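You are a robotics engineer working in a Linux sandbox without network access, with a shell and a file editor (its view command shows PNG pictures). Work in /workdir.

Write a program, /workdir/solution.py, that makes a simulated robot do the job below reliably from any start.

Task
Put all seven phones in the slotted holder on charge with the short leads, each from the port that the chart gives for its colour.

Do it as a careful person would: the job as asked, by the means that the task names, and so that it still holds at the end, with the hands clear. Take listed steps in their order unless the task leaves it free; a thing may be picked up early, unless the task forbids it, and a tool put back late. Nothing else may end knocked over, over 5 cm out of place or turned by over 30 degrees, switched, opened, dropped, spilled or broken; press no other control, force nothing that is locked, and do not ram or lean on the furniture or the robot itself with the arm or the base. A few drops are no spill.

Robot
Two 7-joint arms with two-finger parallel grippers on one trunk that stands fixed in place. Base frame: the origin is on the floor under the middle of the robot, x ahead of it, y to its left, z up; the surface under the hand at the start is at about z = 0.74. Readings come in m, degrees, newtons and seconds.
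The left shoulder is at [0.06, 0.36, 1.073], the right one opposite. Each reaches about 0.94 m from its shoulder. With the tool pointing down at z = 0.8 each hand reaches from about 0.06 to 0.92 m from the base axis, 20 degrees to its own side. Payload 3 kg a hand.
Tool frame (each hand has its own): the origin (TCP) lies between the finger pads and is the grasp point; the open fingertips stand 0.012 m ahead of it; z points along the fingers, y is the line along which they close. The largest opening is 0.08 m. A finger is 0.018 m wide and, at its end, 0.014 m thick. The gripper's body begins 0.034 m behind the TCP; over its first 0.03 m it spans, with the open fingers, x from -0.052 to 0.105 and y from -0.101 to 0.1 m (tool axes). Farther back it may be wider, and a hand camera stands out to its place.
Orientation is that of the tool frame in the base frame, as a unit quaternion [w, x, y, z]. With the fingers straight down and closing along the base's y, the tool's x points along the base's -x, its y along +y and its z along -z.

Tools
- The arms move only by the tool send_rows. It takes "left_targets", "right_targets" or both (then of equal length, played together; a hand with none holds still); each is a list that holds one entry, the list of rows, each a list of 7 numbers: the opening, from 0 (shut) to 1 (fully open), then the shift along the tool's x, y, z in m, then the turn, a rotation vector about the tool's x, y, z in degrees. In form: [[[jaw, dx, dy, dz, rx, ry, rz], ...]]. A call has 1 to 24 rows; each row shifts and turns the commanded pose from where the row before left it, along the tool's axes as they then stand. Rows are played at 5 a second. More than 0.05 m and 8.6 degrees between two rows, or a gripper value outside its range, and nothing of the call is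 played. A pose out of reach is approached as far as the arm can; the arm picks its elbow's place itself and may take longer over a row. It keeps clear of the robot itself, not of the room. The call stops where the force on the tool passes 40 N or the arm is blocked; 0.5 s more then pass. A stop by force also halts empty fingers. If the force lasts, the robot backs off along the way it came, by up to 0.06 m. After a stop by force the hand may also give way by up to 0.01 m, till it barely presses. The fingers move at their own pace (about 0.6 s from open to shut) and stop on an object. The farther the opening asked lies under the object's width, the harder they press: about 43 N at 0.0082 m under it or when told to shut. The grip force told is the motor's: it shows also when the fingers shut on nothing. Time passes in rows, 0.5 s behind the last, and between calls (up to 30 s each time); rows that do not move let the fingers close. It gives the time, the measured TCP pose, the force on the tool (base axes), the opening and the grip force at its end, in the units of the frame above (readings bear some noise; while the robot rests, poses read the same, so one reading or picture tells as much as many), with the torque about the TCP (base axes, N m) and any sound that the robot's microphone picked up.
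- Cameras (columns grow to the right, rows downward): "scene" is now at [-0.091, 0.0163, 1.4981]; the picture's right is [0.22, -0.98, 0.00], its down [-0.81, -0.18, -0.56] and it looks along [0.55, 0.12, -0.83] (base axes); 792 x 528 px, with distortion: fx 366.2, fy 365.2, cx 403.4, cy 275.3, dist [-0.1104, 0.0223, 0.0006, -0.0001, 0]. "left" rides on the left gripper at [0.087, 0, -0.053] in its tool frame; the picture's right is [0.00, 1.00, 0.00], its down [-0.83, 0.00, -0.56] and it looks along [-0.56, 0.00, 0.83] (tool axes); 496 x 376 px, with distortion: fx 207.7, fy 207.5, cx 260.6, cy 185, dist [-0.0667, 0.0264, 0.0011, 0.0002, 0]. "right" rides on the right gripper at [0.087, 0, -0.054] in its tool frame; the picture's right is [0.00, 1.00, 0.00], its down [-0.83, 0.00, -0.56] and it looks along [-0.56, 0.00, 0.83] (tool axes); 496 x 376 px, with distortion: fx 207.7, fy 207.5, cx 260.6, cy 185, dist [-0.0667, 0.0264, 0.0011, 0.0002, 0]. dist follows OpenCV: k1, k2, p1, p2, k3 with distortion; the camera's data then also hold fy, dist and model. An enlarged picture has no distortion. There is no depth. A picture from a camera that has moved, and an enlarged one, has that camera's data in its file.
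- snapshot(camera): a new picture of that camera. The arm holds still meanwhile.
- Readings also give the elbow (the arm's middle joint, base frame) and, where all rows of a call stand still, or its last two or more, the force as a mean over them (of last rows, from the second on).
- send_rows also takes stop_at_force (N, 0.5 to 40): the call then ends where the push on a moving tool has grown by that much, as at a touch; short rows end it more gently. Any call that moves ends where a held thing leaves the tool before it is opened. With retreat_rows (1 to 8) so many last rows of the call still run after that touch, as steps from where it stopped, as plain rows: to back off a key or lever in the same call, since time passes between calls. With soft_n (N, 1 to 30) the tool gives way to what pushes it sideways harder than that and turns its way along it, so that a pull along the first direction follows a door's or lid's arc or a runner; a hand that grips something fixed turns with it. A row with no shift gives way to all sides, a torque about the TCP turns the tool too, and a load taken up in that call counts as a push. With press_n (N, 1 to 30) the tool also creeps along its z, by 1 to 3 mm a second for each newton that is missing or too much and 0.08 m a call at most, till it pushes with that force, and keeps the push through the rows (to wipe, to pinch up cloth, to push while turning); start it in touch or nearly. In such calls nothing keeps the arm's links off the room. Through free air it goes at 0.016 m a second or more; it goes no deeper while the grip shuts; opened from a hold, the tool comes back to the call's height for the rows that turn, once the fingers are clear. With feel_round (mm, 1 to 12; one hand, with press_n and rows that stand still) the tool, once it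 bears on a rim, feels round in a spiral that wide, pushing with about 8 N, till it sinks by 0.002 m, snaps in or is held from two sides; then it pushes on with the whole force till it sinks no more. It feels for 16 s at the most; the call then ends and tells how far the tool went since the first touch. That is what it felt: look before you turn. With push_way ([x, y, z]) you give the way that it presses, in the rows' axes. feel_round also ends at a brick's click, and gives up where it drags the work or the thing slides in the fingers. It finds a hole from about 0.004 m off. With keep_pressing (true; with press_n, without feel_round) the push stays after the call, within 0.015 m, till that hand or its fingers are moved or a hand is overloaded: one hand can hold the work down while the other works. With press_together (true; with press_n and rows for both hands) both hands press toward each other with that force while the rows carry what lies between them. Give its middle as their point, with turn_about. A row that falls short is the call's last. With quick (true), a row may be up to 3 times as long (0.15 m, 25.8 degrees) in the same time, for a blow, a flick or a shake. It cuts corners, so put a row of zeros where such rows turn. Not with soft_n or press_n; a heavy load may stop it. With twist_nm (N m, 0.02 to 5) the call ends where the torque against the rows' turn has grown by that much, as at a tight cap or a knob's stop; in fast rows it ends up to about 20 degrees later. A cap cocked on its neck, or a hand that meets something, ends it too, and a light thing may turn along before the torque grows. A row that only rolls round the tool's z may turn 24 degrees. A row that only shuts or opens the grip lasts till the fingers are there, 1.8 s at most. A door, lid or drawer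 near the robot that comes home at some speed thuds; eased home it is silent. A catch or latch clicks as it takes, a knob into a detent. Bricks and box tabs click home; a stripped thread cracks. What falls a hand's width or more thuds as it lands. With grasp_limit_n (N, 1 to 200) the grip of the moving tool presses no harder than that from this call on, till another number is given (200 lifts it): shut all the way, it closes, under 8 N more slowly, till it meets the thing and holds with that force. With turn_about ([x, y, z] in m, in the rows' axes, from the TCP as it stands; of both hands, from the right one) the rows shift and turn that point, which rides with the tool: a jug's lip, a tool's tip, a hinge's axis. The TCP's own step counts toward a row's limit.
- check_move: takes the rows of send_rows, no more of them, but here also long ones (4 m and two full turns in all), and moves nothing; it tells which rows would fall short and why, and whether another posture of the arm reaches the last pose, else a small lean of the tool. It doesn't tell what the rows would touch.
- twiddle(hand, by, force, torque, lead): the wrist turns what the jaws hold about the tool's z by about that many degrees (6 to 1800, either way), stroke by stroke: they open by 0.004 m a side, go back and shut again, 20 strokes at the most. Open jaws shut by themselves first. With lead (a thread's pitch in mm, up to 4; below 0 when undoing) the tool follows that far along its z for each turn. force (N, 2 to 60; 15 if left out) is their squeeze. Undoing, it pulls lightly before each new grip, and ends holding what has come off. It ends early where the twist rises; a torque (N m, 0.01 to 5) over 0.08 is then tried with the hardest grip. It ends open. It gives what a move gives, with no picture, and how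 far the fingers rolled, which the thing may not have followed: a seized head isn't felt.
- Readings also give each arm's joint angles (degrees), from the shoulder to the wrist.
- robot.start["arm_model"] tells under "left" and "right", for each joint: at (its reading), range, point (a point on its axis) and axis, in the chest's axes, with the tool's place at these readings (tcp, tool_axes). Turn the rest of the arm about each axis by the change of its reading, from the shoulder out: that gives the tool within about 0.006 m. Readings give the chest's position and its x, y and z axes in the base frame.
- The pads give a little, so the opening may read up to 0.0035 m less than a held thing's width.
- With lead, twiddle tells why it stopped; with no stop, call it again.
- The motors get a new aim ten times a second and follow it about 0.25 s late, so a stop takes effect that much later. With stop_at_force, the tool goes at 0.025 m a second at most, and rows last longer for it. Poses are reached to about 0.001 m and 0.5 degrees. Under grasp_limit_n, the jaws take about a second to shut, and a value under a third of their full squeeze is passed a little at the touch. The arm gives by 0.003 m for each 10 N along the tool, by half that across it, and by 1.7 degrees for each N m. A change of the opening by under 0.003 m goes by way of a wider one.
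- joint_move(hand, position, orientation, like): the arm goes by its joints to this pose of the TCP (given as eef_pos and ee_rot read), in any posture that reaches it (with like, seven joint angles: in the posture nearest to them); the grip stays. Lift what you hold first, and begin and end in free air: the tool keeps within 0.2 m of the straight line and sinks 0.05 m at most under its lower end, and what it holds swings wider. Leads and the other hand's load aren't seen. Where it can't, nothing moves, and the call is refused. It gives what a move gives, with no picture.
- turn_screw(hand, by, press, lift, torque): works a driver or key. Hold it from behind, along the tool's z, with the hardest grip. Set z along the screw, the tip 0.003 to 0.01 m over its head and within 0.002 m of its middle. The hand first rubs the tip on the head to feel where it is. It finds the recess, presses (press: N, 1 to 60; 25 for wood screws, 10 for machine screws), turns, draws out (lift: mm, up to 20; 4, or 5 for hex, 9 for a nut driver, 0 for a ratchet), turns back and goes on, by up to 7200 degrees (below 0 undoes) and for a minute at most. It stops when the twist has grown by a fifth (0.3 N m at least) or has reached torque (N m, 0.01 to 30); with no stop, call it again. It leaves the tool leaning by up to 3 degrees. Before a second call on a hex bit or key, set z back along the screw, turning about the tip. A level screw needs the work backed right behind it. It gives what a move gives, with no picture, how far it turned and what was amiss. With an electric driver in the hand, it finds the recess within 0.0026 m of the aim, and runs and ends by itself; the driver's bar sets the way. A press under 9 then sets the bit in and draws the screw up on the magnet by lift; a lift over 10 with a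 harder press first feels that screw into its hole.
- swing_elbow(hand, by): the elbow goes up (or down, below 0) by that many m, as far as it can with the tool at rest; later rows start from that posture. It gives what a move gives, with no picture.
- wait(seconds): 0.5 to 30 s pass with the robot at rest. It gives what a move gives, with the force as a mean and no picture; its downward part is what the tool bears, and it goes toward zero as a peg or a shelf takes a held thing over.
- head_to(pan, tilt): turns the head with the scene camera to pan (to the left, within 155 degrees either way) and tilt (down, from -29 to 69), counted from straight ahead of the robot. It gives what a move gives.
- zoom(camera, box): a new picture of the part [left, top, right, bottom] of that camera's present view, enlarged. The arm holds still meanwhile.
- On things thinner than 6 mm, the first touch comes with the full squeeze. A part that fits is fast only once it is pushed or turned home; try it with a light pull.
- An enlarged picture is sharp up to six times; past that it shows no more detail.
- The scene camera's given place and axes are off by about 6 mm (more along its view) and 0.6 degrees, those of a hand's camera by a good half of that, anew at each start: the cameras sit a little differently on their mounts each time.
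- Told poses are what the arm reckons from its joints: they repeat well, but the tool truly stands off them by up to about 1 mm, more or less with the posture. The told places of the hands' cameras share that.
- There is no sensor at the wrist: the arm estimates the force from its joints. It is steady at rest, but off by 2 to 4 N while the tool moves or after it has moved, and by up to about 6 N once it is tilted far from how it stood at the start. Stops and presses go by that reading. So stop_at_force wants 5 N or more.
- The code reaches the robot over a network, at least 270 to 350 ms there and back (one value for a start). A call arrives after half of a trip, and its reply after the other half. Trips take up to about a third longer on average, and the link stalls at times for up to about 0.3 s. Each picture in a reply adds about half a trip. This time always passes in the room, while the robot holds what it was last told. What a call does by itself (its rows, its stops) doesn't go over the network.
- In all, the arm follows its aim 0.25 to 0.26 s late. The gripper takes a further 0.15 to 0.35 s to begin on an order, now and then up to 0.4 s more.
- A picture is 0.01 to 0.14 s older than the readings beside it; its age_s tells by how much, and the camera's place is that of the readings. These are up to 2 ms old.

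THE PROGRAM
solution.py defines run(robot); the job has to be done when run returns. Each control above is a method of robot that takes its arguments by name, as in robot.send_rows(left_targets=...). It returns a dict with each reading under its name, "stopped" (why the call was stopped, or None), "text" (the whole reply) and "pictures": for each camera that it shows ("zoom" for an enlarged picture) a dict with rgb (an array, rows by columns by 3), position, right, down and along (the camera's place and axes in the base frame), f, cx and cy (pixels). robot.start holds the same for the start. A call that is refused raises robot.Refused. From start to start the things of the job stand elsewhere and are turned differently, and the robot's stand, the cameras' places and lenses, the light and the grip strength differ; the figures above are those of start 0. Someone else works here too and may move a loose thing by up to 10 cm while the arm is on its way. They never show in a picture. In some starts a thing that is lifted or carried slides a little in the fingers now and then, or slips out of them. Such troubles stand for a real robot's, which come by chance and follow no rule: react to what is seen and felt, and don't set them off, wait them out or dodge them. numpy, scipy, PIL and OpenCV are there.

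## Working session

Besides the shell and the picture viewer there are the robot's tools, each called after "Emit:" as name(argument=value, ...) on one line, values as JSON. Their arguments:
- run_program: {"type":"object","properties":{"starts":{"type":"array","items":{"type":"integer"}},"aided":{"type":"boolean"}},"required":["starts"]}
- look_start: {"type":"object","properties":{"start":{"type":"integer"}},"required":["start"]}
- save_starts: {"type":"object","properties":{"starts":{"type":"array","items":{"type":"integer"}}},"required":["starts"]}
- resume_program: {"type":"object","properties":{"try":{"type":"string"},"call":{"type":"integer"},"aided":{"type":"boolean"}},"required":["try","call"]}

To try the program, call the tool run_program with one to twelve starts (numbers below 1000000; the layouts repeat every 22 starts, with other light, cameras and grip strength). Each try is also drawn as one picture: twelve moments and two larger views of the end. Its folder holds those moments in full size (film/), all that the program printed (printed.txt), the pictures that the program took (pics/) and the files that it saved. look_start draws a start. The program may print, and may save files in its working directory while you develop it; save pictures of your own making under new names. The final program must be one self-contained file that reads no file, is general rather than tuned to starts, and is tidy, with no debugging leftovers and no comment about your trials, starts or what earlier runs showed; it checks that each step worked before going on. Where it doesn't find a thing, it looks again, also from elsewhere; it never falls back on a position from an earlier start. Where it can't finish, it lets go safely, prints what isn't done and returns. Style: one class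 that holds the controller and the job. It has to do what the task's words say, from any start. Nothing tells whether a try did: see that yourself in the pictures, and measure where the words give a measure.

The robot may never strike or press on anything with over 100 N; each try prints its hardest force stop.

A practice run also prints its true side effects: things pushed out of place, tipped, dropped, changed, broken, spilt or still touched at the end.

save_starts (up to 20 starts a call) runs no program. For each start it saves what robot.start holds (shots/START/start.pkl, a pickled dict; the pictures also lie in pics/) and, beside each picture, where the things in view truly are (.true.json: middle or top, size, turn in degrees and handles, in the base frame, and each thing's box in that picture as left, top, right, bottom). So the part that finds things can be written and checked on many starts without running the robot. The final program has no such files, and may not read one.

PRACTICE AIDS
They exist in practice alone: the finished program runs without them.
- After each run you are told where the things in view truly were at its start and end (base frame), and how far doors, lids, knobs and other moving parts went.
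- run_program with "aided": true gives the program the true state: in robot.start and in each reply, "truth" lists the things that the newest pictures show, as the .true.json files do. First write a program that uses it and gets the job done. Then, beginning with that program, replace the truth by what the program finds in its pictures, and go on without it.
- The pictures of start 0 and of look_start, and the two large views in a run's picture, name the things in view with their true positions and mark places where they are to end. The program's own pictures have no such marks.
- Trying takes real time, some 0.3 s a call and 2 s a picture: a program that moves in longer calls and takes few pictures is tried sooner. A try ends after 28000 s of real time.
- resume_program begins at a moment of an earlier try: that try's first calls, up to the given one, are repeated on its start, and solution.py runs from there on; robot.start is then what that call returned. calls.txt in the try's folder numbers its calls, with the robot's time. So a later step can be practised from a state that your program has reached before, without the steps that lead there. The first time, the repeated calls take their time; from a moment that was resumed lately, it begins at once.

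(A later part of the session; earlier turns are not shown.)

```bash
cd /workdir; cat src/a_head.py; cat dev.py test_fault.py
```

```text
"""Puts the seven phones on charge, lead by lead.

The plugs lie flat but go in upright. So one hand lifts a lead by one end, the
other takes the plug that hangs below, and then they change roles. Both plugs
are then held by their flats from behind and are pushed home one after the other.
Lengths are in metres, angles in degrees, poses are 4 x 4 matrices.
A plug's frame lies at its shoulder: z to the tip, x across its width.
The station's frame lies at the middle port: x to the phones, y to port 1.
"""
import functools
import itertools

import cv2
import numpy as np
from scipy.optimize import least_squares, linear_sum_assignment
from scipy.spatial.transform import Rotation

X, Y, Z = np.eye(3)
HANDS = ("left", "right")
SIDE = {"left": 1, "right": -1}
OTHER = {"left": "right", "right": "left"}
DOWN = np.diag([-1.0, 1.0, -1.0])
FULL_OPENING = 0.08
FINGER_TIP = 0.012
FINGER_HALF = 0.009
FINGER_THICK = 0.014
LEAN = 49
GRIP_FRONT = -0.0102
TABLE_HEIGHT = 0.74
POSTURES = np.array([[15, 10, 5, 130, 0, 50, 20], [40, 10, -12, 130, 12, 50, 20], [-10, 10, 22, 130, -12, 50, 20],
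                     [65, 10, -30, 130, 25, 50, 20], [-45, 75, 77, 128, -132, 70, 97], [-20, 65, 70, 115, -115, 65, 85],
                     [115, -70, -105, 140, -135, 60, 90]])

MOST_TROUBLES = 30

COUNT = 7
PITCH = 0.038
SOCKET_ROW = np.array([0.066, 0.0, 0.0782])
MAT_LEVEL = -0.0616
STATION_BOXES = np.array([((-0.033, 0.021), (-0.141, 0.141), (-0.07, 0.0)),
                          ((-0.017, 0.007), (-0.162, 0.162), (-0.07, MAT_LEVEL + 0.006)),
                          ((-0.01, 0.01), (-0.12, 0.12), (-0.07, 0.06)),
                          ((0.02, 0.115), (-0.145, 0.145), (-0.07, -0.005)),
                          ((0.031, 0.103), (-0.124, 0.124), (-0.07, SOCKET_ROW[2]))])
PORT_HALF = (0.0062, 0.0025)
SOCKET_HALF = (0.0043, 0.0015)
SLOT_HALF = {"wide": PORT_HALF, "slim": SOCKET_HALF}
PLUGS = {
    "wide": {"width": 0.016, "thick": 0.008, "length": 0.022, "shell": (0.012, 0.0045, 0.009)},
    "slim": {"width": 0.012, "thick": 0.0065, "length": 0.020, "shell": (0.0084, 0.0026, 0.0065)},
}
OTHER_END = {"wide": "slim", "slim": "wide"}
RELIEF = 0.007
PLAN_HEIGHT = 0.003
CABLE_RADIUS = 0.002
COLOURS = {
    "red": (190, 45, 40), "orange": (225, 120, 35), "yellow": (225, 195, 45),
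    "green": (55, 145, 70), "purple": (110, 60, 170), "white": (225, 225, 220),
    "black": (40, 40, 42),
}


def pose(position=(0, 0, 0), axes=np.eye(3)):
    matrix = np.eye(4)
    matrix[:3, :3], matrix[:3, 3] = axes, position
    return matrix


def inverse(matrix):
    return pose(-matrix[:3, :3].T @ matrix[:3, 3], matrix[:3, :3].T)


def unit(vector):
    return np.asarray(vector, float) / np.linalg.norm(vector)


def turn(axis, degrees):
    return Rotation.from_rotvec(unit(axis) * np.radians(degrees)).as_matrix()


def axes_of(z, y):
    """Right-handed axes with the given z, and y as near to the given one as can be."""
    z = unit(z)
    y = unit(y - z * np.dot(y, z))
    return np.stack([np.cross(y, z), y, z], axis=1)


def shifted(matrix, shift):
    return pose(shift) @ matrix


def nudge(change):
    """The pose of a shift and a rotation vector (radians), given as six numbers."""
    return pose(change[:3], cv2.Rodrigues(np.asarray(change[3:], float))[0])


def carry(matrix, points):
    return np.asarray(points, float) @ matrix[:3, :3].T + matrix[:3, 3]


def rotation_between(a, b):
    return Rotation.from_matrix(a[:3, :3].T @ b[:3, :3]).as_rotvec()


def gap(a, b):
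    """Distance and angle between two poses."""
    return np.linalg.norm(a[:3, 3] - b[:3, 3]), np.degrees(np.linalg.norm(rotation_between(a, b)))


def between(a, b, share):
    axes = a[:3, :3] @ cv2.Rodrigues(rotation_between(a, b) * share)[0]
    return pose(a[:3, 3] + (b[:3, 3] - a[:3, 3]) * share, axes)


def steps_between(a, b, step, swing):
    distance, angle = gap(a, b)
    return max(1, int(np.ceil(max(distance / step, angle / swing))))


def routes(a, b):
    """Ways for a hand between two poses: straight, upright in between, and the long way round."""
    (ax, ay), (bx, by) = a[:2, 1], b[:2, 1]
    swing = np.degrees(np.arctan2(ax * by - ay * bx, ax * bx + ay * by))
    yield [b]
    for total in (swing, swing - np.copysign(360, swing)):
        yield [pose(between(a, b, share)[:3, 3], turn(Z, total * share) @ axes_of(-Z, a[:3, 1]))
               for share in (1 / 3, 2 / 3)] + [b]


def camera_pose(picture):
    return pose(picture["position"], axes_of(picture["along"], np.asarray(picture["down"])))


def project(view, points):
    local = carry(inverse(view["pose"]), points)
    return local[..., :2] / np.maximum(local[..., 2:], 1e-3) * view["f"] + view["centre"]


def rays(view, pixels):
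    flat = (np.asarray(pixels, float) - view["centre"]) / view["f"]
    return np.concatenate([flat, np.ones_like(flat[..., :1])], axis=-1) @ view["pose"][:3, :3].T


def sample(image, pixels, outside=None):
    """The image's values at a grid of pixel positions."""
    pixels = np.asarray(pixels, np.float32)
    border = cv2.BORDER_REPLICATE if outside is None else cv2.BORDER_CONSTANT
    return cv2.remap(image, pixels[..., 0], pixels[..., 1], cv2.INTER_LINEAR,
                     borderMode=border, borderValue=outside or 0)


def in_picture(view, pixels, margin=0):
    size = np.array(view["rgb"].shape[1::-1])
    return ((pixels >= margin) & (pixels <= size - 1 - margin)).all(axis=-1)


def disc(radius):
    size = 2 * int(round(radius)) + 1
    return cv2.getStructuringElement(cv2.MORPH_ELLIPSE, (size, size))


def box_corners(half_x, half_y, low, high):
    return np.array(list(itertools.product((-half_x, half_x), (-half_y, half_y), (low, high))))


def grid(plane, xs, ys):
    """Points of a plane: rows along its x, columns along its y."""
    xs, ys = np.meshgrid(xs, ys, indexing="ij")
    return carry(plane, np.stack([xs, ys, np.zeros_like(xs)], axis=-1))


def span(half, step):
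    count = int(round(half / step))
    return np.arange(-count, count + 1) * step


def peak(scores):
    """Row and column of the highest score, to a fraction of a cell."""
    row, column = np.unravel_index(scores.argmax(), scores.shape)

    def fraction(line, at):
        if not 0 < at < len(line) - 1:
            return at
        before, top, after = line[at - 1:at + 2]
        return at + 0.5 * (before - after) / min(before - 2 * top + after, -1e-9)
    return np.array([fraction(scores[:, column], row), fraction(scores[row], column)])


def slot_match(patch, half, step, rim):
    """How well a dark slot with a lighter rim fits at each cell of a rectified patch."""
    inside = [np.clip((size - abs(span(size + rim, step))) / (2 * step) + 0.5, 0, 1) for size in half]
    template = (1 - np.outer(*inside)).astype(np.float32)
    margins = [(size // 2, size // 2) for size in template.shape]
    return cv2.matchTemplate(np.pad(patch, margins, "edge"), template, cv2.TM_CCOEFF_NORMED)


def colour_costs(colours):
    """Unlikeness of RGB samples to each named colour, whatever the brightness."""
    def features(rgb):
        rgb = np.log(np.asarray(rgb, float) + 12)
        level = rgb.mean(axis=-1, keepdims=True)
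        return np.concatenate([rgb - level, 0.6 * level], axis=-1)
    seen, known = features(colours), features(list(COLOURS.values()))
    seen = seen - seen.mean(axis=0) + known.mean(axis=0)
    return np.linalg.norm(seen[:, None] - known[None], axis=2)


def name_colours(colours):
    """One name each for seven RGB samples, and the worst unlikeness."""
    costs = colour_costs(colours)
    rows, columns = linear_sum_assignment(costs)
    return [list(COLOURS)[column] for column in columns], costs[rows, columns].max()


import pickle,time,traceback,re
np.set_printoptions(precision=1,suppress=True,linewidth=250,legacy='1.25')
_n=[0]; _c=[None]; _log=open('log.txt','w'); _calls=open('moves.txt','w')
def log(*a):
    if _c[0] is None: return
    print('%5.0f #%d'%(_c[0].state['t'],_c[0].robot.n),*a,file=_log,flush=True)
def keep(name,views,*rest):
    _n[0]+=1; c=_c[0]
    vs=[{k:v for k,v in w.items() if k!='white'} for w in views]
    for v in vs: v['rgb']=cv2.imencode('.jpg',v['rgb'][:,:,::-1],[1,96])[1]
    pickle.dump(dict(views=vs,rest=rest,station=c.station,sockets=c.sockets,corr=c.correction,mount=c.mount,state={k:v for k,v in c.state.items() if k not in('pictures','arm_model')}),open('k%03d_%s.pkl'%(_n[0],name),'wb'))
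_truth=[None]; MOST_TROUBLES=8
def truth(c,p):
    if _truth[0] is None: return
    T=[t for t in _truth[0] if 'plug' in str(t.get('name',''))]
    if T:
        key=[k for k in T[0] if k in('centre',)][0]
        t=min(T,key=lambda t:np.linalg.norm(np.array(t[key])-p)); log('    truth',((np.array(t[key])-p)*1000).round(1),'yaw',t.get('yaw'),'tilt',t.get('tilt'))
class Spy:
    def __init__(s,r): s.r=r; s.n=0; s.start=r.start; s.Refused=r.Refused
    def __getattr__(s,name):
        f=getattr(s.r,name)
        def g(**k):
            s.n+=1; c=_c[0]; pred={}
            if name=='send_rows' and 'press_n' not in k:
                for h in HANDS:
                    if h+'_targets' in k and len(k[h+'_targets'][0])>1:
                        q=c.joints(h); T=c.forward(h,q)[0]; big=0; low=99
                        for r in k[h+'_targets'][0]:
                            T=T@nudge(np.r_[r[1:4],np.radians(r[4:])]); q2=c.solve(h,T,q,8)[0]; big=max(big,np.degrees(abs(q2-q).max())); q=q2; low=min(low,abs(np.degrees(q[5])))
                        pred[h]=(q,big,low)
            try: o=f(**k)
            except Exception as e:
                print(s.n,name,'REFUSED',e,file=_calls,flush=True); raise
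            if o.get('truth'): _truth[0]=o['truth']
            if 'pop' in o.get('text','') or 'thud' in o.get('text',''): log('HEARD',re.findall(r'heard[^\n]*',o['text']))
            if 'left_joint angles' in o:
                hs=[h for h in HANDS if h+'_targets' in k or k.get('hand')==h]
                for h,(q,big,low) in pred.items():
                    off=abs(np.degrees(q)-o[h+'_joint angles']).max()
                    if off>35 and not o['stopped']: log('  DRIFT',h,'%.0f'%off,np.degrees(q).round(),np.round(o[h+'_joint angles']),'step %.0f q6 %.0f'%(big,low))
                heard=['(%.0f %.0f)'%p[1:] for p in pred.values()]+re.findall(r'heard[^\n]*',o['text'])
                print(s.n,'%.1f'%o['t'],name[:5],*['%s n%d p%s q%s F%s w%.4f'%(h[0],len(k.get(h+'_targets',[[]])[0]),np.round(o[h+'_eef_pos'],3).tolist(),np.round(o[h+'_joint angles']).astype(int).tolist(),o[h+'_wrist_force'],o[h+'_width']) for h in hs],(o['stopped'] or '')[:110],*heard,'FAR' if 'as far as the arm can' in o['text'] else '',file=_calls,flush=True)
            return o
        return g
def run(robot):
    c=_c[0]=Charging(Spy(robot)); t0=time.time()
    try: c.run()
    except Exception as e:
        log(traceback.format_exc()[-900:]); print('EXC',repr(e)[:200])
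    print('real time %.0f'%(time.time()-t0))

import random
MOST_TROUBLES=12
_o={n:getattr(Charging,n) for n in('hang','carry_both','inspect','pick_pose','connect','press_in','pick')}
F={'type':None,'force':None}
def _drop(s,h,why):
    log('INJECT',why,h); s.grip(h,.03); s.state=s.robot.wait(seconds=.5); s.grip(h,0); F['type']=None; raise RuntimeError('injected '+why)
def _hang(s,h):
    if F['type']=='whole' and not s.held[h]['ready']:
        hold=min(s.hold_poses(h,s.held[h]['plug']),key=lambda o:o[0]+max(.4,s.strain(h,s.joints(h),[o[1]])))[1]
        f=random.choice([.3,.6,1]); s.bring(h,between(s.aim[h],hold,f)); _drop(s,h,'whole %.1f'%f)
    _o['hang'](s,h)
def _carry(s,p):
    _o['carry_both'](s,p)
    if F['type'] in('slim1','wide1') and all(l['ready'] for l in s.held.values()):
        _drop(s,[h for h,l in s.held.items() if l['kind']==F['type'][:4]][0],F['type'])
def _inspect(s,h):
    if F['type']==s.held[h]['kind']+'2': _drop(s,h,F['type'])
    _o['inspect'](s,h)
def _press(s,h,a,b):
    if F['type']=='wide3' and OTHER[h] in s.held:
        o=OTHER[h]; log('INJECT wide3'); s.grip(o,.03); s.grip(o,0); F['type']=None
    return _o['press_in'](s,h,a,b)
def _pose(s,plug,kind):
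    r=_o['pick_pose'](s,plug,kind)
    if F['force']:
        real=itertools.product
        class I:
            def __getattr__(_,n): return getattr(_it,n)
            def product(_,*a,**k): return [F['force']] if a and isinstance(a[0],range) and a[0]==range(-32,33,8) else real(*a,**k)
        globals()['itertools']=I()
        try: r2=_o['pick_pose'](s,plug,kind)
        finally: globals()['itertools']=_it
        if r2[0]>.007: return r2
    return r
_it=itertools
def _pick(s,*a):
    try: _o['pick'](s,*a)
    finally: F['force']=None
def _connect(s,port):
    F['type']=F['plan'].pop(0) if F['plan'] else None
    F['force']=(random.choice([-32,-24,24,32]),random.choice([-35,-21,0,14])); log('PLAN',F['type'],F['force'])
    return _o['connect'](s,port)
def _undone(s): return [p for p in F['ports'] if len(s.plugged(p))<2]
Charging.hang=_hang; Charging.carry_both=_carry; Charging.inspect=_inspect; Charging.pick_pose=_pose; Charging.connect=_connect; Charging.press_in=_press; Charging.pick=_pick; Charging.undone=_undone
_run0=run
def run(robot):
    random.seed(float(np.sum(robot.start['pictures']['scene']['rgb'])))
    F['plan']=['whole',random.choice(['wide2','wide3']),random.choice(['slim1','wide1','slim2','whole'])]; random.shuffle(F['plan'])
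    F['ports']=sorted(random.sample(range(7),3))
    _run0(robot)
```

```bash
cd /workdir; cat src/b_plug.py
```

```text
def balanced(rgb):
    """A picture, smoothed and scaled so that its white things read 1 in all channels."""
    rgb = cv2.GaussianBlur(rgb.astype(np.float32), (0, 0), 0.6)
    least = rgb.min(axis=2)
    low, high = np.percentile(least, [98, 99.5])
    return rgb / np.maximum(np.median(rgb[(least >= low) & (least <= high)], axis=0), 1)


def whiteness(rgb):
    """About 1 on a lit plug or cable, about 0 on anything dark or coloured."""
    rgb = balanced(rgb)
    return np.clip(1.7 * rgb.min(axis=2) - 0.7 * rgb.max(axis=2), 0.04, 1.1)


def greyness(rgb):
    """About 1 on a plug or cable, lit or in shade, about 0 on the mat and on anything coloured."""
    rgb = cv2.GaussianBlur(balanced(rgb), (0, 0), 0.6) + 0.01
    return np.clip((0.5 - abs(np.log(rgb[..., 0] / rgb[..., 2]))) / 0.35, 0.04, 1)


def tones(rgb):
    return np.log(cv2.GaussianBlur(rgb.astype(np.float32), (0, 0), 1) + 20)


def novelty(view, earlier):
    """About 1 on grey things that an earlier view from the same place does not show, about 0 elsewhere."""
    pixels = np.indices(view["rgb"].shape[1::-1]).T
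    before = sample(earlier["rgb"], project(earlier, earlier["pose"][:3, 3] + rays(view, pixels)))
    change = tones(view["rgb"]) - tones(before)
    rgb = cv2.GaussianBlur(balanced(view["rgb"]), (0, 0), 1) + 0.03
    red, green, blue = np.log(rgb).transpose(2, 0, 1)
    cues = (np.linalg.norm(change - np.median(change, axis=(0, 1)), axis=2) / 0.15, rgb.mean(axis=2) / 0.12 - 1,
            (0.5 - abs(red - blue - 0.05)) / 0.3, (0.2 - abs(2 * green - red - blue)) / 0.12)
    return np.clip(cues, 0.04, 1).prod(axis=0)


@functools.cache
def plug_parts(kind):
    """Corner points of a plug's convex parts: body, strain relief, shell, start of the cable."""
    size, rounding = PLUGS[kind], 0.0012
    ball = np.array([unit(way) for way in itertools.product((-1, 0, 1), repeat=3) if any(way)])
    core = box_corners(size["width"] / 2 - rounding, size["thick"] / 2 - rounding,
                       rounding - size["length"], -rounding)
    angles = np.radians(np.arange(0, 360, 30))
    ring = np.stack([np.cos(angles), np.sin(angles), 0 * angles], axis=1)
    rear, end = -Z * size["length"], -Z * (size["length"] + RELIEF)
    return ((core[:, None] + ball * rounding).reshape(-1, 3),
            np.vstack([ring * 0.003 + rear, ring * 0.0024 + end]),
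            box_corners(size["shell"][0] / 2, size["shell"][1] / 2, 0, size["shell"][2]),
            np.vstack([ring * CABLE_RADIUS + end, ring * CABLE_RADIUS + end - Z * 0.01]))


def hull_of(view, points):
    """The points that make the outline of a convex thing in a view, and their pixels."""
    pixels = project(view, points)
    order = cv2.convexHull(pixels.astype(np.float32), returnPoints=False)[:, 0]
    return points[order], pixels[order]


def outward(pixels):
    sides = np.roll(pixels, -1, axis=0) - pixels
    lengths = np.maximum(np.hypot(*sides.T), 1e-9)
    return sides[:, ::-1] * [1, -1] / lengths[:, None], lengths


def plug_outline(view, plug, kind):
    """Points on the outline of a plug's white parts, with their outward ways in the picture."""
    scale = view["f"] / np.linalg.norm(plug[:3, 3] - view["pose"][:3, 3])
    hulls = [hull_of(view, carry(plug, part)) for part in plug_parts(kind)]
    covers = hulls + [hull_of(view, cover) for cover in view.get("covers", [])]
    outline = []
    for index, (points, pixels) in enumerate(hulls[:3 if "shade" in view else 2]):
        normals, lengths = outward(pixels)
        ends = np.cumsum(lengths)
        places = np.arange(0, ends[-1], 0.0009 * scale)
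        side = np.searchsorted(ends, places, "right")
        back = ((ends[side] - places) / lengths[side])[:, None]
        spots = points[side] * back + np.roll(points, -1, axis=0)[side] * (1 - back)
        seen = project(view, spots)
        free = in_picture(view, seen, 3)
        for _, cover in covers[:index] + covers[index + 1:]:
            free &= ((seen[:, None] - cover) * outward(cover)[0]).sum(axis=2).max(axis=1) > 0.0004 * scale
        outline.append((spots[free], normals[side][free]))
    return np.vstack([part[0] for part in outline]), np.vstack([part[1] for part in outline]), scale


def edge_drops(view, pixels, across):
    """How much the picture changes at these pixels as it does at a plug's edge, going out along a way.

    A view's "white" map says where a plug may be. Its "shade" map, grey or in colour, shows edges before light things.
    """
    inner, outer = (np.sqrt(sample(view["white"], pixels + way)) for way in (-across, across))
    if "shade" not in view:
        return inner - outer
    change = sample(view["shade"], pixels + across) - sample(view["shade"], pixels - across)
    if view["shade"].ndim == 3:
        return 1.5 * inner * np.linalg.norm(change, axis=-1)
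    return np.maximum(0.6 * (inner - outer), inner * outer * abs(change))


def outline_edges(view, plug, kind, reach):
    """For each outline point: how far out the nearest white-to-dark edge lies (m), and its strength."""
    points, normals, scale = plug_outline(view, plug, kind)
    if not len(points):
        return points, normals, np.zeros(0), np.zeros(0), scale
    step = max(0.00012, 0.5 / scale)
    offsets, across = span(reach, step), normals[:, None] * scale
    drops = edge_drops(view, project(view, points)[:, None] + across * offsets[:, None], across * 2 * step)
    drops = cv2.blur(drops, (3, 1))
    best = (drops * (1 - 0.6 * (offsets / (reach + step)) ** 2)).argmax(axis=1)
    return points, normals, offsets[best], np.clip(drops[np.arange(len(best)), best] / 0.3, 0, 1), scale


def fit_plug(views, plug, kind, freedom, slack=0.0001):
    """Fits a plug's pose to its outline in the views; gives it and the share of the outline that is there.

    freedom says how far the guess may be off: along its own axes (m) and about them (degrees).
    slack says how far each view may be off by itself (m, at the plug).
    """
    def moved():
        return [dict(view, centre=view["centre"] + slip * view["f"] / gap(plug, view["pose"])[0])
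                for view, slip in zip(views, change[6:].reshape(-1, 2))]

    centre = pose(-Z * PLUGS[kind]["length"] / 2)
    guess, change = plug @ centre, np.zeros(6 + 2 * len(views))
    stiffness = np.diag((0.002 / np.r_[freedom[:3], np.radians(freedom[3:]), [slack] * 2 * len(views)]) ** 2)
    for reach in (0.003, 0.002, 0.0015, 0.001, 0.0007, 0.0007):
        normal, pull = stiffness.copy(), -stiffness @ change
        for view, own in zip(moved(), np.eye(len(views))):
            points, ways, offsets, strengths, scale = outline_edges(view, plug, kind, reach)
            sight = points - view["pose"][:3, 3]
            depth = sight @ view["pose"][:3, 2]
            across = ways @ view["pose"][:3, :2].T
            across = across - np.outer((across * sight).sum(axis=1) / depth, view["pose"][:3, 2])
            across = (across * (view["f"] / scale / depth)[:, None]) @ guess[:3, :3]
            levers = carry(inverse(guess), points) - change[:3]
            slopes = np.hstack([across, np.cross(levers, across), np.kron(own, ways)])
            weights = strengths ** 2 / (1 + (2 * offsets / reach) ** 2)
            normal += slopes.T @ (slopes * weights[:, None])
            pull += slopes.T @ (offsets * weights)
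        change = change + np.linalg.solve(normal, pull)
        plug = guess @ nudge(change[:6]) @ inverse(centre)
    trust = np.exp(-(change[6:].reshape(-1, 2) ** 2).sum(axis=1) / 0.004 ** 2)
    fit_plug.last = ([outline_share(view, plug, kind) for view in moved()], change[6:] * 1000, moved()) if slack > 0.001 else 0  # DBG
    return plug, float(np.mean(trust * [outline_share(view, plug, kind) for view in moved()]))


def outline_share(view, plug, kind):
    """How well a plug shows in a view, 0 to 1: its sides, its two ends, and nothing white ahead of it."""
    points, ways, offsets, strengths, scale = outline_edges(view, plug, kind, 0.0015)
    if len(offsets) < 15:
        return 0.0
    size = PLUGS[kind]
    there = strengths * np.exp(-0.5 * (offsets / (0.0004 + 0.7 / scale)) ** 2)
    along = carry(inverse(plug), points)[:, 2]
    weights = np.where((along > -0.001) | (along < 0.001 - size["length"]), 1.6, 1.0)
    ahead = carry(plug, [[[x, 0, size["shell"][2] + z] for x in (-0.002, 0, 0.002) for z in (0.004, 0.006)]])
    blocked = np.mean(sample(view["white"], project(view, ahead), 0) > 0.4)
    inside = project(view, points[along > -size["length"]]) - ways[along > -size["length"]] * 0.0011 * scale
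    filled = np.mean(sample(view["white"], inside[None], 0) > 0.25) if len(inside) else 0
    return float(np.average(there, weights=weights) * (1 - 0.2 * blocked) * min(1, filled / 0.9))


def lying(kind, middle, heading, roll=0.0):
    """The pose of a plug that rests with its middle over this point of a level surface."""
    size = PLUGS[kind]
    axes = turn(Z, heading) @ axes_of(X, Z) @ turn(Z, roll)
    height = (abs(axes[2, 0]) * size["width"] + abs(axes[2, 1]) * size["thick"]) / 2
    return pose(middle + Z * height + axes[:, 2] * size["length"] / 2, axes)


def middle_of(plug, kind):
    return carry(plug, -Z * PLUGS[kind]["length"] / 2)


def plug_template(sight, plug, kind, step):
    """Weights that score how well a plug near the origin fits the x-y plane, seen along this line of sight."""
    count = 2 * int(0.03 / step) + 1
    masks = []
    for part in plug_parts(kind):
        points = carry(plug, part)
        flat = points[:, :2] - np.outer(points[:, 2], sight[:2] / sight[2])
        corners = cv2.convexHull(np.round((flat[:, ::-1] / step + count // 2) * 16).astype(np.int32))
        masks.append(cv2.fillConvexPoly(np.zeros((count, count), np.uint8), corners, 1, shift=4))
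    body, relief, shell, cable = masks
    inside = cv2.erode(body, disc(1)) + 1.5 * (relief | cable) * (1 - body) + 0.4 * shell * (1 - body)
    whole = body | relief | shell | cable
    ring = cv2.dilate(body | relief | shell, disc(0.0025 / step)) * (1 - whole)
    ring = ring * (1 + 1.5 * cv2.dilate(shell, disc(0.003 / step)))
    return (inside / inside.sum() - ring / ring.sum()).astype(np.float32)


def find_plugs(view, plane, xs, ys, kinds):
    """The plugs resting on a part of a level plane, as (share of outline seen, kind, pose)."""
    step = xs[1] - xs[0]
    pixels = project(view, grid(shifted(plane, Z * PLAN_HEIGHT), xs, ys))
    plan = np.clip((sample(view["white"], pixels, 0) - 0.28) / 0.2, 0, 1)
    sight = carry(inverse(plane), view["pose"][:3, 3]) - [xs.mean(), ys.mean(), 0]
    guesses = []
    for kind in kinds:
        options = list(itertools.product(range(0, 360, 12), (0, 45, 90, 135)))
        templates = (plug_template(sight, lying(kind, -Z * PLAN_HEIGHT, *option), kind, step) for option in options)
        scores = np.array([cv2.filter2D(plan, -1, template, borderType=cv2.BORDER_CONSTANT) for template in templates])
        best = scores.max(axis=0)
        for row, column in np.argwhere((best == cv2.dilate(best, disc(0.004 / step))) & (best > 0.52)):
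            near = scores[:, max(row - 2, 0):row + 3, max(column - 2, 0):column + 3].max(axis=(1, 2))
            for roll, choice in enumerate(near.reshape(-1, 4).argmax(axis=0)):
                if near[4 * choice + roll] > best[row, column] - 0.15:
                    middle = np.array([xs[row], ys[column], 0])
                    guesses.append((kind, plane @ lying(kind, middle, *options[4 * choice + roll])))
    fitted = []
    for kind, guess in guesses:
        plug, share = fit_plug([view], guess, kind, (0.004, 0.002, 0.004, 8, 10, 20))
        fitted.append((share, kind, plug))
    for _, kind, plug in distinct(found for found in fitted if 0.5 < found[0] < 0.85):
        plug, share = fit_plug([view], plug @ pose(-Z * PLUGS[kind]["length"], turn(Y, 180)), kind,
                               (0.004, 0.002, 0.004, 8, 10, 20))
        fitted.append((share, kind, plug))
    return distinct(found for found in fitted if found[0] > 0.45)


def distinct(plugs, lead=0.2):
    """The sightings, best first, without those that lie on a better like one or on one better by the lead."""
    kept = []
    for found in sorted(plugs, key=lambda found: -found[0]):
        share, kind, plug = found[:3]
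        rivals = [other for other in kept
                  if other[0] > share + lead or other[1] == kind and other[2][:3, 2] @ plug[:3, 2] > 0.5]
        if all(np.linalg.norm(middle_of(plug, kind) - middle_of(other[2], other[1])) > 0.013 for other in rivals):
            kept.append(found)
    return kept


def area_scores(view, plane, sides, plugs, kind):
    """For plugs at a plane's origin: how well they cover grey, with none round them, when shifted on the plane."""
    plan = sample(view["white"], project(view, grid(plane, sides, sides)), 0)
    for plug in plugs:
        yield cv2.filter2D(plan, -1, plug_template(Z, inverse(plane) @ plug, kind, sides[1] - sides[0]))


def edge_scores(view, plane, sides, plugs, kind):
    """For plugs at a plane's origin: how well their outlines lie on edges, when shifted on the plane."""
    shifts = project(view, grid(plane, sides, sides)).reshape(-1, 2) - project(view, plane[:3, 3])
    for plug in plugs:
        points, normals, scale = plug_outline(view, plug, kind)
        pixels = project(view, np.vstack([points[::2], plane[:3, 3]]))[:, None] + shifts
        drops = edge_drops(view, pixels, np.vstack([normals[::2], [0, 0]])[:, None] * scale * 0.0006)
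        yield np.clip(drops, -0.2, 0.3).mean(axis=0).reshape(len(sides), -1)


def search_plug(views, plugs, shifts, kind, scorer, freedom):
    """The best fit to a plug, from those of the poses and of a grid of shifts that score highest."""
    middle, cell = middle_of(plugs[0], kind), np.linalg.norm(shifts[0, 1] - shifts[0, 0])
    sides, scores = span(1.05 * np.linalg.norm(shifts[0, 0]), 0.001), 0
    for view in views:
        sight = view["pose"][:3, 3] - middle
        plane = pose(middle, axes_of(sight, Z))
        local = shifts @ plane[:3, :3]
        places = (local[..., 1::-1] / (1 - local[..., 2:] / np.linalg.norm(sight)) - sides[0]) / 0.001
        scores += np.array([sample(score, places) for score in scorer(view, plane, sides, plugs, kind)])
    shifts, scores, fits = shifts.reshape(-1, 3), scores.reshape(len(plugs), -1), []
    for _ in range(6):
        option, place = np.unravel_index(scores.argmax(), scores.shape)
        slack = 0.0012 if len(views) > 1 else 0.0003
        fits.append(fit_plug(views, shifted(plugs[option], shifts[place]), kind, freedom, slack))
        scores[:, np.linalg.norm(shifts - shifts[place], axis=1) < 2.1 * cell] = -9
    return max(fits, key=lambda fit: fit[1])


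def turned(plug, kind, turns):
    """A plug's pose, turned about its middle: about its z, then its x, then its y."""
    pivot = pose(-Z * PLUGS[kind]["length"] / 2)
    return [plug @ pivot @ pose(axes=turn(Z, yaw) @ turn(X, tip) @ turn(Y, lean)) @ inverse(pivot)
            for yaw, tip, lean in turns]


def find_hanging(views, point, kind):
    """The plug that hangs with its middle near a point: its pose and the share of its outline seen."""
    tilts = ((0, 0), (18, 0), (-18, 0), (0, 20), (0, -20), (0, 42), (0, -42))
    stages = ((area_scores, 0.046, 0.002, [(yaw, *tilt) for yaw in range(0, 180, 30) for tilt in tilts]),
              (edge_scores, 0.007, 0.001, itertools.product(range(0, 180, 18), (-11, 0, 11), (-11, 0, 11))))
    best = (pose(point - Z * PLUGS[kind]["length"] / 2, DOWN), 0.0)
    for scorer, reach, cell, turns in stages:
        shifts = np.stack(np.meshgrid(*[span(reach, cell)] * 3), axis=-1).reshape(len(span(reach, cell)), -1, 3)
        found = search_plug(views, turned(best[0], kind, turns), shifts, kind, scorer, (0.006,) * 3 + (10, 10, 25))
        best = max(best, found, key=lambda fit: fit[1])
    return best


def find_held(view, guess, kind):
    """A plug that may have slid between the pads that hold its flats: its pose and the share seen."""
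    shifts = grid(pose(axes=guess[:3, :3] @ turn(X, 90)), span(0.009, 0.001), span(0.009, 0.001))
    plugs = turned(guess, kind, [(0, 0, lean) for lean in range(-36, 37, 6)])
    return search_plug([view], plugs, shifts, kind, edge_scores, (0.008, 0.0001, 0.008, 1, 30, 1))


def rear_grip(lean=LEAN):
    """Tool pose in a plug's frame for a grip on its flats from behind, the hand leaning to its -x side."""
    axes = axes_of(turn(Y, lean) @ Z, -Y)
    corner = GRIP_FRONT - FINGER_HALF * np.sin(np.radians(lean))
    return pose(Z * corner - axes[:, 2] * FINGER_TIP, axes)


def fit_to_insert(plug):
    """Whether a plug that sits like this in the tool's frame can be pushed into a slot."""
    lean = np.degrees(np.arctan2(plug[0, 2], plug[2, 2]))
    corner = carry(inverse(plug), [FINGER_HALF, 0, FINGER_TIP])
    return LEAN - 24 < lean < LEAN + 16 and corner[2] < -0.003


def hand_boxes(opening):
    """The hand as boxes in the tool frame: middles and half sizes."""
    boxes = [((-0.026, 0.026), (-0.101, 0.101), (-0.11, -0.034)),
             ((-0.052, 0.0), (-0.026, 0.026), (-0.11, -0.046)),
             ((0.07, 0.105), (-0.017, 0.017), (-0.085, -0.044)),
             ((0.03, 0.09), (-0.01, 0.01), (-0.13, -0.07)),
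             ((-0.048, 0.048), (-0.048, 0.048), (-0.26, -0.11))]
    for side in (-1, 1):
        boxes += [((-FINGER_HALF, FINGER_HALF), (side * opening / 2, side * (opening / 2 + thick)), reach)
                  for thick, reach in ((FINGER_THICK, (-0.008, FINGER_TIP)), (0.026, (-0.034, -0.008)))]
    boxes = np.array(boxes)
    return boxes.mean(axis=2), abs(np.diff(boxes, axis=2)[..., 0]) / 2


@functools.cache
def hand_points(opening):
    """Points along the edges of the hand's boxes."""
    points = []
    for middle, half in zip(*hand_boxes(opening)):
        for axis in range(3):
            lines = [np.linspace(-size, size, int(size / 0.005) + 2 if index == axis else 2)
                     for index, size in enumerate(half)]
            points += [middle + point for point in itertools.product(*lines)]
    return np.array(points)


def box_distance(points, middles, halves):
    """The least distance from the points to the boxes; below 0 inside one."""
    out = abs(points[:, None] - middles) - halves
    return (np.linalg.norm(np.maximum(out, 0), axis=2) + np.minimum(out.max(axis=2), 0)).min()
```

```bash
cd /workdir; cat src/d_station.py src/z_run.py
```

```text
    # The station

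    def at(self, x, y, z):
        return carry(self.station, [x, y, z])

    def ports(self):
        return carry(self.station, np.outer((COUNT // 2 - np.arange(COUNT)) * PITCH, Y))

    def clearance(self, tool, opening):
        """How far the hand at this pose keeps from the charger, the holder and the phones."""
        points = carry(inverse(self.station) @ tool, hand_points(round(opening, 3)))
        return box_distance(points, STATION_BOXES.mean(axis=2), np.diff(STATION_BOXES, axis=2)[..., 0] / 2)

    def headroom(self, tool):
        """How far a hand keeps from the table, and from the station with the leads that arch over it."""
        points = carry(tool, hand_points(0.036))
        if self.station is None:
            return points[:, 2].min() - TABLE_HEIGHT - 0.2
        arches = box_distance(carry(inverse(self.station), points), np.array([[0.09, 0, 0.07]]), [0.1, 0.13, 0.13])
        return min(points[:, 2].min() - self.at(0, 0, MAT_LEVEL)[2], arches, self.clearance(tool, 0.036))

    def find_station(self):
        """Finds the row of ports with the row of sockets behind it, from the head."""
        for head, middle in ((None, 0.0), ((0, 50), 0.0), ((25, 50), 0.3), ((-25, 50), -0.3)):
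            if head:
                self.turn_head(*head)
            plane = pose([0.65, middle, TABLE_HEIGHT - MAT_LEVEL])
            view = self.look("scene", grid(plane, [-0.2, 0.28], [-0.33, 0.33]).reshape(-1, 3))
            score, self.station = self.search_rows(view, plane)
            if score > 0.5:
                self.sockets = self.ports() + self.station[:3, :3] @ SOCKET_ROW
                return
        raise RuntimeError("the charger was not found")

    @staticmethod
    def search_rows(view, plane, step=0.001):
        """The best row of seven evenly spaced slots: its score and its frame."""
        grey = np.log(view["rgb"].mean(axis=2, dtype=np.float32) + 10)
        xs, ys = span(0.28, step), span(0.36, step)
        ports, sockets = (
            slot_match(sample(grey, project(view, grid(shifted(plane, Z * height), xs, ys))), half, step, 0.003)
            for height, half in ((0, PORT_HALF), (SOCKET_ROW[2], SOCKET_HALF)))
        peaks = np.argwhere((ports == cv2.dilate(ports, np.ones((7, 7)))) & (ports > 0.5))
        ports, sockets = cv2.dilate(ports, np.ones((3, 3))), cv2.dilate(sockets, np.ones((9, 9)))
        length = (COUNT - 1) * PITCH / step
        best = (0.0, None)
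        for right in peaks:
            offsets = peaks - right
            for offset in offsets[(abs(np.hypot(*offsets.T) / length - 1) < 0.06) & (offsets[:, 1] > 0.9 * length)]:
                cells = right + np.outer(np.linspace(0, 1, COUNT), offset)
                axes = axes_of(Z, np.r_[offset, 0])
                in_front = sample(ports, cells[None, :, ::-1], 0)
                behind = sample(sockets, (cells + axes[:2, 0] * SOCKET_ROW[0] / step)[None, :, ::-1], 0)
                score = 0.35 * (in_front.mean() + in_front.min()) + 0.3 * behind.mean()
                if score > best[0]:
                    best = (score, plane @ pose([*(cells.mean(axis=0) * step + [xs[0], ys[0]]), 0], axes))
        return best

    def slot_scores(self, view, slot, half, reach, step):
        """Match of one slot round its expected place."""
        rgb = view["rgb"].astype(np.float32)
        grey = rgb.mean(axis=2) if half == PORT_HALF else rgb.min(axis=2) + 0.3 * rgb.max(axis=2)
        cells = span(reach + 0.008, step)
        patch = sample(grey, project(view, grid(pose(slot, self.station[:3, :3]), cells, cells)))
        edge = int(round(0.008 / step))
        return slot_match(patch, half, step, 0.001)[edge:-edge, edge:-edge]

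    def sight_row(self, view, slots, half, reach, step=0.00025):
        """Pixel positions of a row's slots, by number; the row as a whole is found first."""
        scores = [self.slot_scores(view, slot, half, reach, step) for slot in slots]
        common = peak(cv2.GaussianBlur(sum(cv2.dilate(score, np.ones((9, 9))) for score in scores), (0, 0), 3))
        rows, columns = np.indices(scores[0].shape)
        far = np.hypot(rows - common[0], columns - common[1]) * step > 0.003
        sightings = {}
        for number, (slot, score) in enumerate(zip(slots, scores)):
            score = np.where(far, np.minimum(score, 0.3), score)
            shift = (peak(score) - len(score) // 2) * step
            pixel = project(view, slot + self.station[:3, :2] @ shift)
            if score.max() > 0.6 and in_picture(view, pixel, 10):
                sightings[number] = pixel
        return sightings

    def calibrate(self):
        """Measures the slots and the cameras' true mounts together, from several views and a touch."""
        views, heights = [self.look("scene", np.vstack([self.ports(), self.sockets]), 0.03)], []
        for hand in HANDS:
            stands = []
            for side, back, yaw in ((0, 42, 0), (-25, 25, -45), (20, 36, 30)):
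                axes = (self.station[:3, :3] @ turn(X, side * SIDE[hand]) @ turn(Y, -back)
                        @ turn(Z, yaw * SIDE[hand]) @ axes_of(-Z, X))
                stands.append(self.viewpoint(hand, self.at(*SOCKET_ROW / 2), axes, 0.23))
            self.opening[hand] = FULL_OPENING
            self.jump(hand, *stands)
            for stand in stands:
                self.go(hand, stand)
                if len(views) == 1:
                    self.refind_station(hand)
                views.append(self.look(hand, np.vstack([self.ports(), self.sockets]), 0.025))
            if self.adjust(views, 0.012, heights) > 1.0:
                raise RuntimeError("the ports and sockets could not be measured")
            heights.append(self.feel_height(hand))
            self.rest(hand)
        if self.adjust(views, 0.006, heights) > 1.0:
            raise RuntimeError("the ports and sockets could not be measured")
        return [self.corrected(view) for view in views]

    def refind_station(self, hand):
        """Finds the rows anew from close by, and moves the head camera's reckoning along."""
        score, station = self.search_rows(self.look(hand, np.vstack([self.ports(), self.sockets]), 0.05), self.station)
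        if score < 0.5:
            raise RuntimeError("the charger is not where the head saw it")
        self.correction["scene"][:3] += self.mounted("scene")[:3, :3].T @ (station - self.station)[:3, 3]
        self.station = station
        self.sockets = self.ports() + station[:3, :3] @ SOCKET_ROW

    def feel_height(self, hand):
        """The height of the charger's top, felt with the edge of the fingertips in front of the ports."""
        edge = pose([FINGER_HALF, 0, FINGER_TIP])
        touch = self.station @ pose([-0.016, PITCH / 2 * SIDE[hand], 0], turn(Y, -25) @ DOWN) @ inverse(edge)
        self.opening[hand] = 0.004
        self.go(hand, shifted(touch, self.station[:3, :3] @ [-0.04, 0, 0.1]), shifted(touch, Z * 0.014))
        self.travel({hand: [shifted(touch, Z * -0.014)]}, step=0.0012, stop_at_force=6)
        felt = self.state["stopped"]
        height = (self.tool(hand) @ edge)[2, 3]
        self.go(hand, shifted(touch, Z * 0.03), shifted(touch, self.station[:3, :3] @ [-0.08, 0, 0.16]))
        if not felt or abs(height - self.station[2, 3]) > 0.012:
            raise RuntimeError("the charger's top was not felt where it was seen")
        return height

    def adjust(self, views, reach, heights):
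        """Fits the station and the mounts to the slots seen; gives the usual error in pixels."""
        sightings = []
        for index, view in enumerate(map(self.corrected, views)):
            for first, slots, half in ((0, self.ports(), PORT_HALF), (COUNT, self.sockets, SOCKET_HALF)):
                found = self.sight_row(view, slots, half, reach)
                sightings += [(index, first + number, pixel) for number, pixel in found.items()]
        if len(sightings) < 4 * len(views):
            return np.inf
        shots, numbers, pixels = (np.array(column) for column in zip(*sightings))
        cameras, station = list(self.correction), self.station
        ports = carry(inverse(station), self.ports())
        play = np.array([[0.006, 0.006, 0.015, 0.01, 0.01, 0.01] if camera == "scene"
                         else np.repeat([0.0035, 0.006], 3) for camera in cameras])

        def unpack(values):
            place, sockets, corrections, wobbles = np.split(values, np.cumsum([4, 3 * COUNT, play.size]))
            return (station @ nudge([*place[:3], 0, 0, place[3]]), sockets.reshape(-1, 3),
                    corrections.reshape(-1, 6), wobbles.reshape(-1, 6))

        def residuals(values):
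            place, offsets, corrections, wobbles = unpack(values)
            points = carry(place, np.vstack([ports, ports + SOCKET_ROW + offsets]))
            seen = np.array([project(self.corrected(view, corrections[cameras.index(view["camera"])] + wobble), points)
                             for view, wobble in zip(views, wobbles)])
            parts = ((seen[shots, numbers] - pixels) / 0.4, offsets / 0.001, (place[2, 3] - np.array(heights)) / 0.0005,
                     corrections / play, wobbles / np.repeat([0.0006, 0.002], 3))
            return np.concatenate([part.ravel() for part in parts])

        guess = np.r_[np.zeros(4 + 3 * COUNT), *self.correction.values(), np.zeros(6 * len(views))]
        fit = least_squares(residuals, guess, loss="soft_l1", f_scale=2, x_scale=0.001)
        self.station, offsets, corrections, _ = unpack(fit.x)
        self.sockets = carry(self.station, ports + SOCKET_ROW + offsets)
        self.correction = dict(zip(cameras, corrections))
        return 0.4 * np.median(abs(fit.fun[:2 * len(sightings)]))

    def phone_colours(self, views):
        """The phones' colours from left to right, read on their top ends beside the sockets."""
        along = np.r_[np.linspace(-0.022, -0.009, 6), np.linspace(0.009, 0.022, 6)]
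        colours = []
        for socket in self.sockets:
            points = grid(pose(socket, self.station[:3, :3]), along, span(0.002, 0.001))
            samples = [sample(view["rgb"], project(view, points)) for view in views]
            colours.append(np.median(np.reshape(samples, (-1, 3)), axis=0))
        names, worst = name_colours(colours)
        if worst > 0.7:
            raise RuntimeError("the phones' colours could not be told")
        return names

    def read_chart(self):
        """The colours of the chart's cards, from port 1 to port 7."""
        for width in (0.3, 0.45):
            view = self.look("scene", [self.at(x, y, z) for x in (0.1, 0.3) for y in (-width, width)
                                       for z in (-0.02, 0.24)])
            worst, names = self.read_cards(view)
            if worst < 0.6:
                return names
        raise RuntimeError("the chart could not be read")

    def read_cards(self, view):
        rgb = cv2.GaussianBlur(view["rgb"], (0, 0), 1).astype(np.float32)
        shown = np.ones(rgb.shape[:2], np.uint8)
        for socket in self.sockets:
            outline = carry(pose(socket, self.station[:3, :3]), box_corners(0.038, 0.009, -0.14, 0.002))
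            cv2.fillConvexPoly(shown, cv2.convexHull(project(view, outline).astype(np.int32)), 0)
        scale = view["f"] / np.linalg.norm(self.at(0.2, 0, 0.1) - view["pose"][:3, 3])
        vivid = (rgb.max(axis=2) > 1.9 * rgb.min(axis=2) + 5).astype(np.uint8) & shown
        vivid = cv2.morphologyEx(vivid, cv2.MORPH_OPEN, disc(0.009 * scale))
        _, _, stats, centres = cv2.connectedComponentsWithStats(vivid)
        areas = stats[:, cv2.CC_STAT_AREA] / scale ** 2
        centres = centres[(areas > 0.0008) & (areas < 0.008)]
        cells = np.stack(np.meshgrid(span(0.3, 0.05), span(0.3, 0.05)), axis=-1).reshape(-1, 2)
        best = (np.inf, None)
        for left, right in itertools.combinations(sorted(centres, key=lambda centre: centre[0]), 2):
            for first, last in itertools.combinations(range(COUNT), 2):
                pitch = (right - left) / (last - first)
                if last - first < 3 or not 0.03 < pitch[0] / scale < 0.09 or abs(pitch[1]) > 0.6 * pitch[0]:
                    continue
                pixels = (left + np.outer(np.arange(COUNT) - first, pitch))[:, None] + cells * pitch[0]
                weights = sample(shown.astype(np.float32), pixels, 0)[..., None]
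                if weights.mean(axis=1).min() > 0.3:
                    names, worst = name_colours((sample(rgb, pixels) * weights).sum(axis=1) / weights.sum(axis=1))
                    best = min(best, (worst, names), key=lambda found: found[0])
        return best



def run(robot):
    Charging(robot).run()
```

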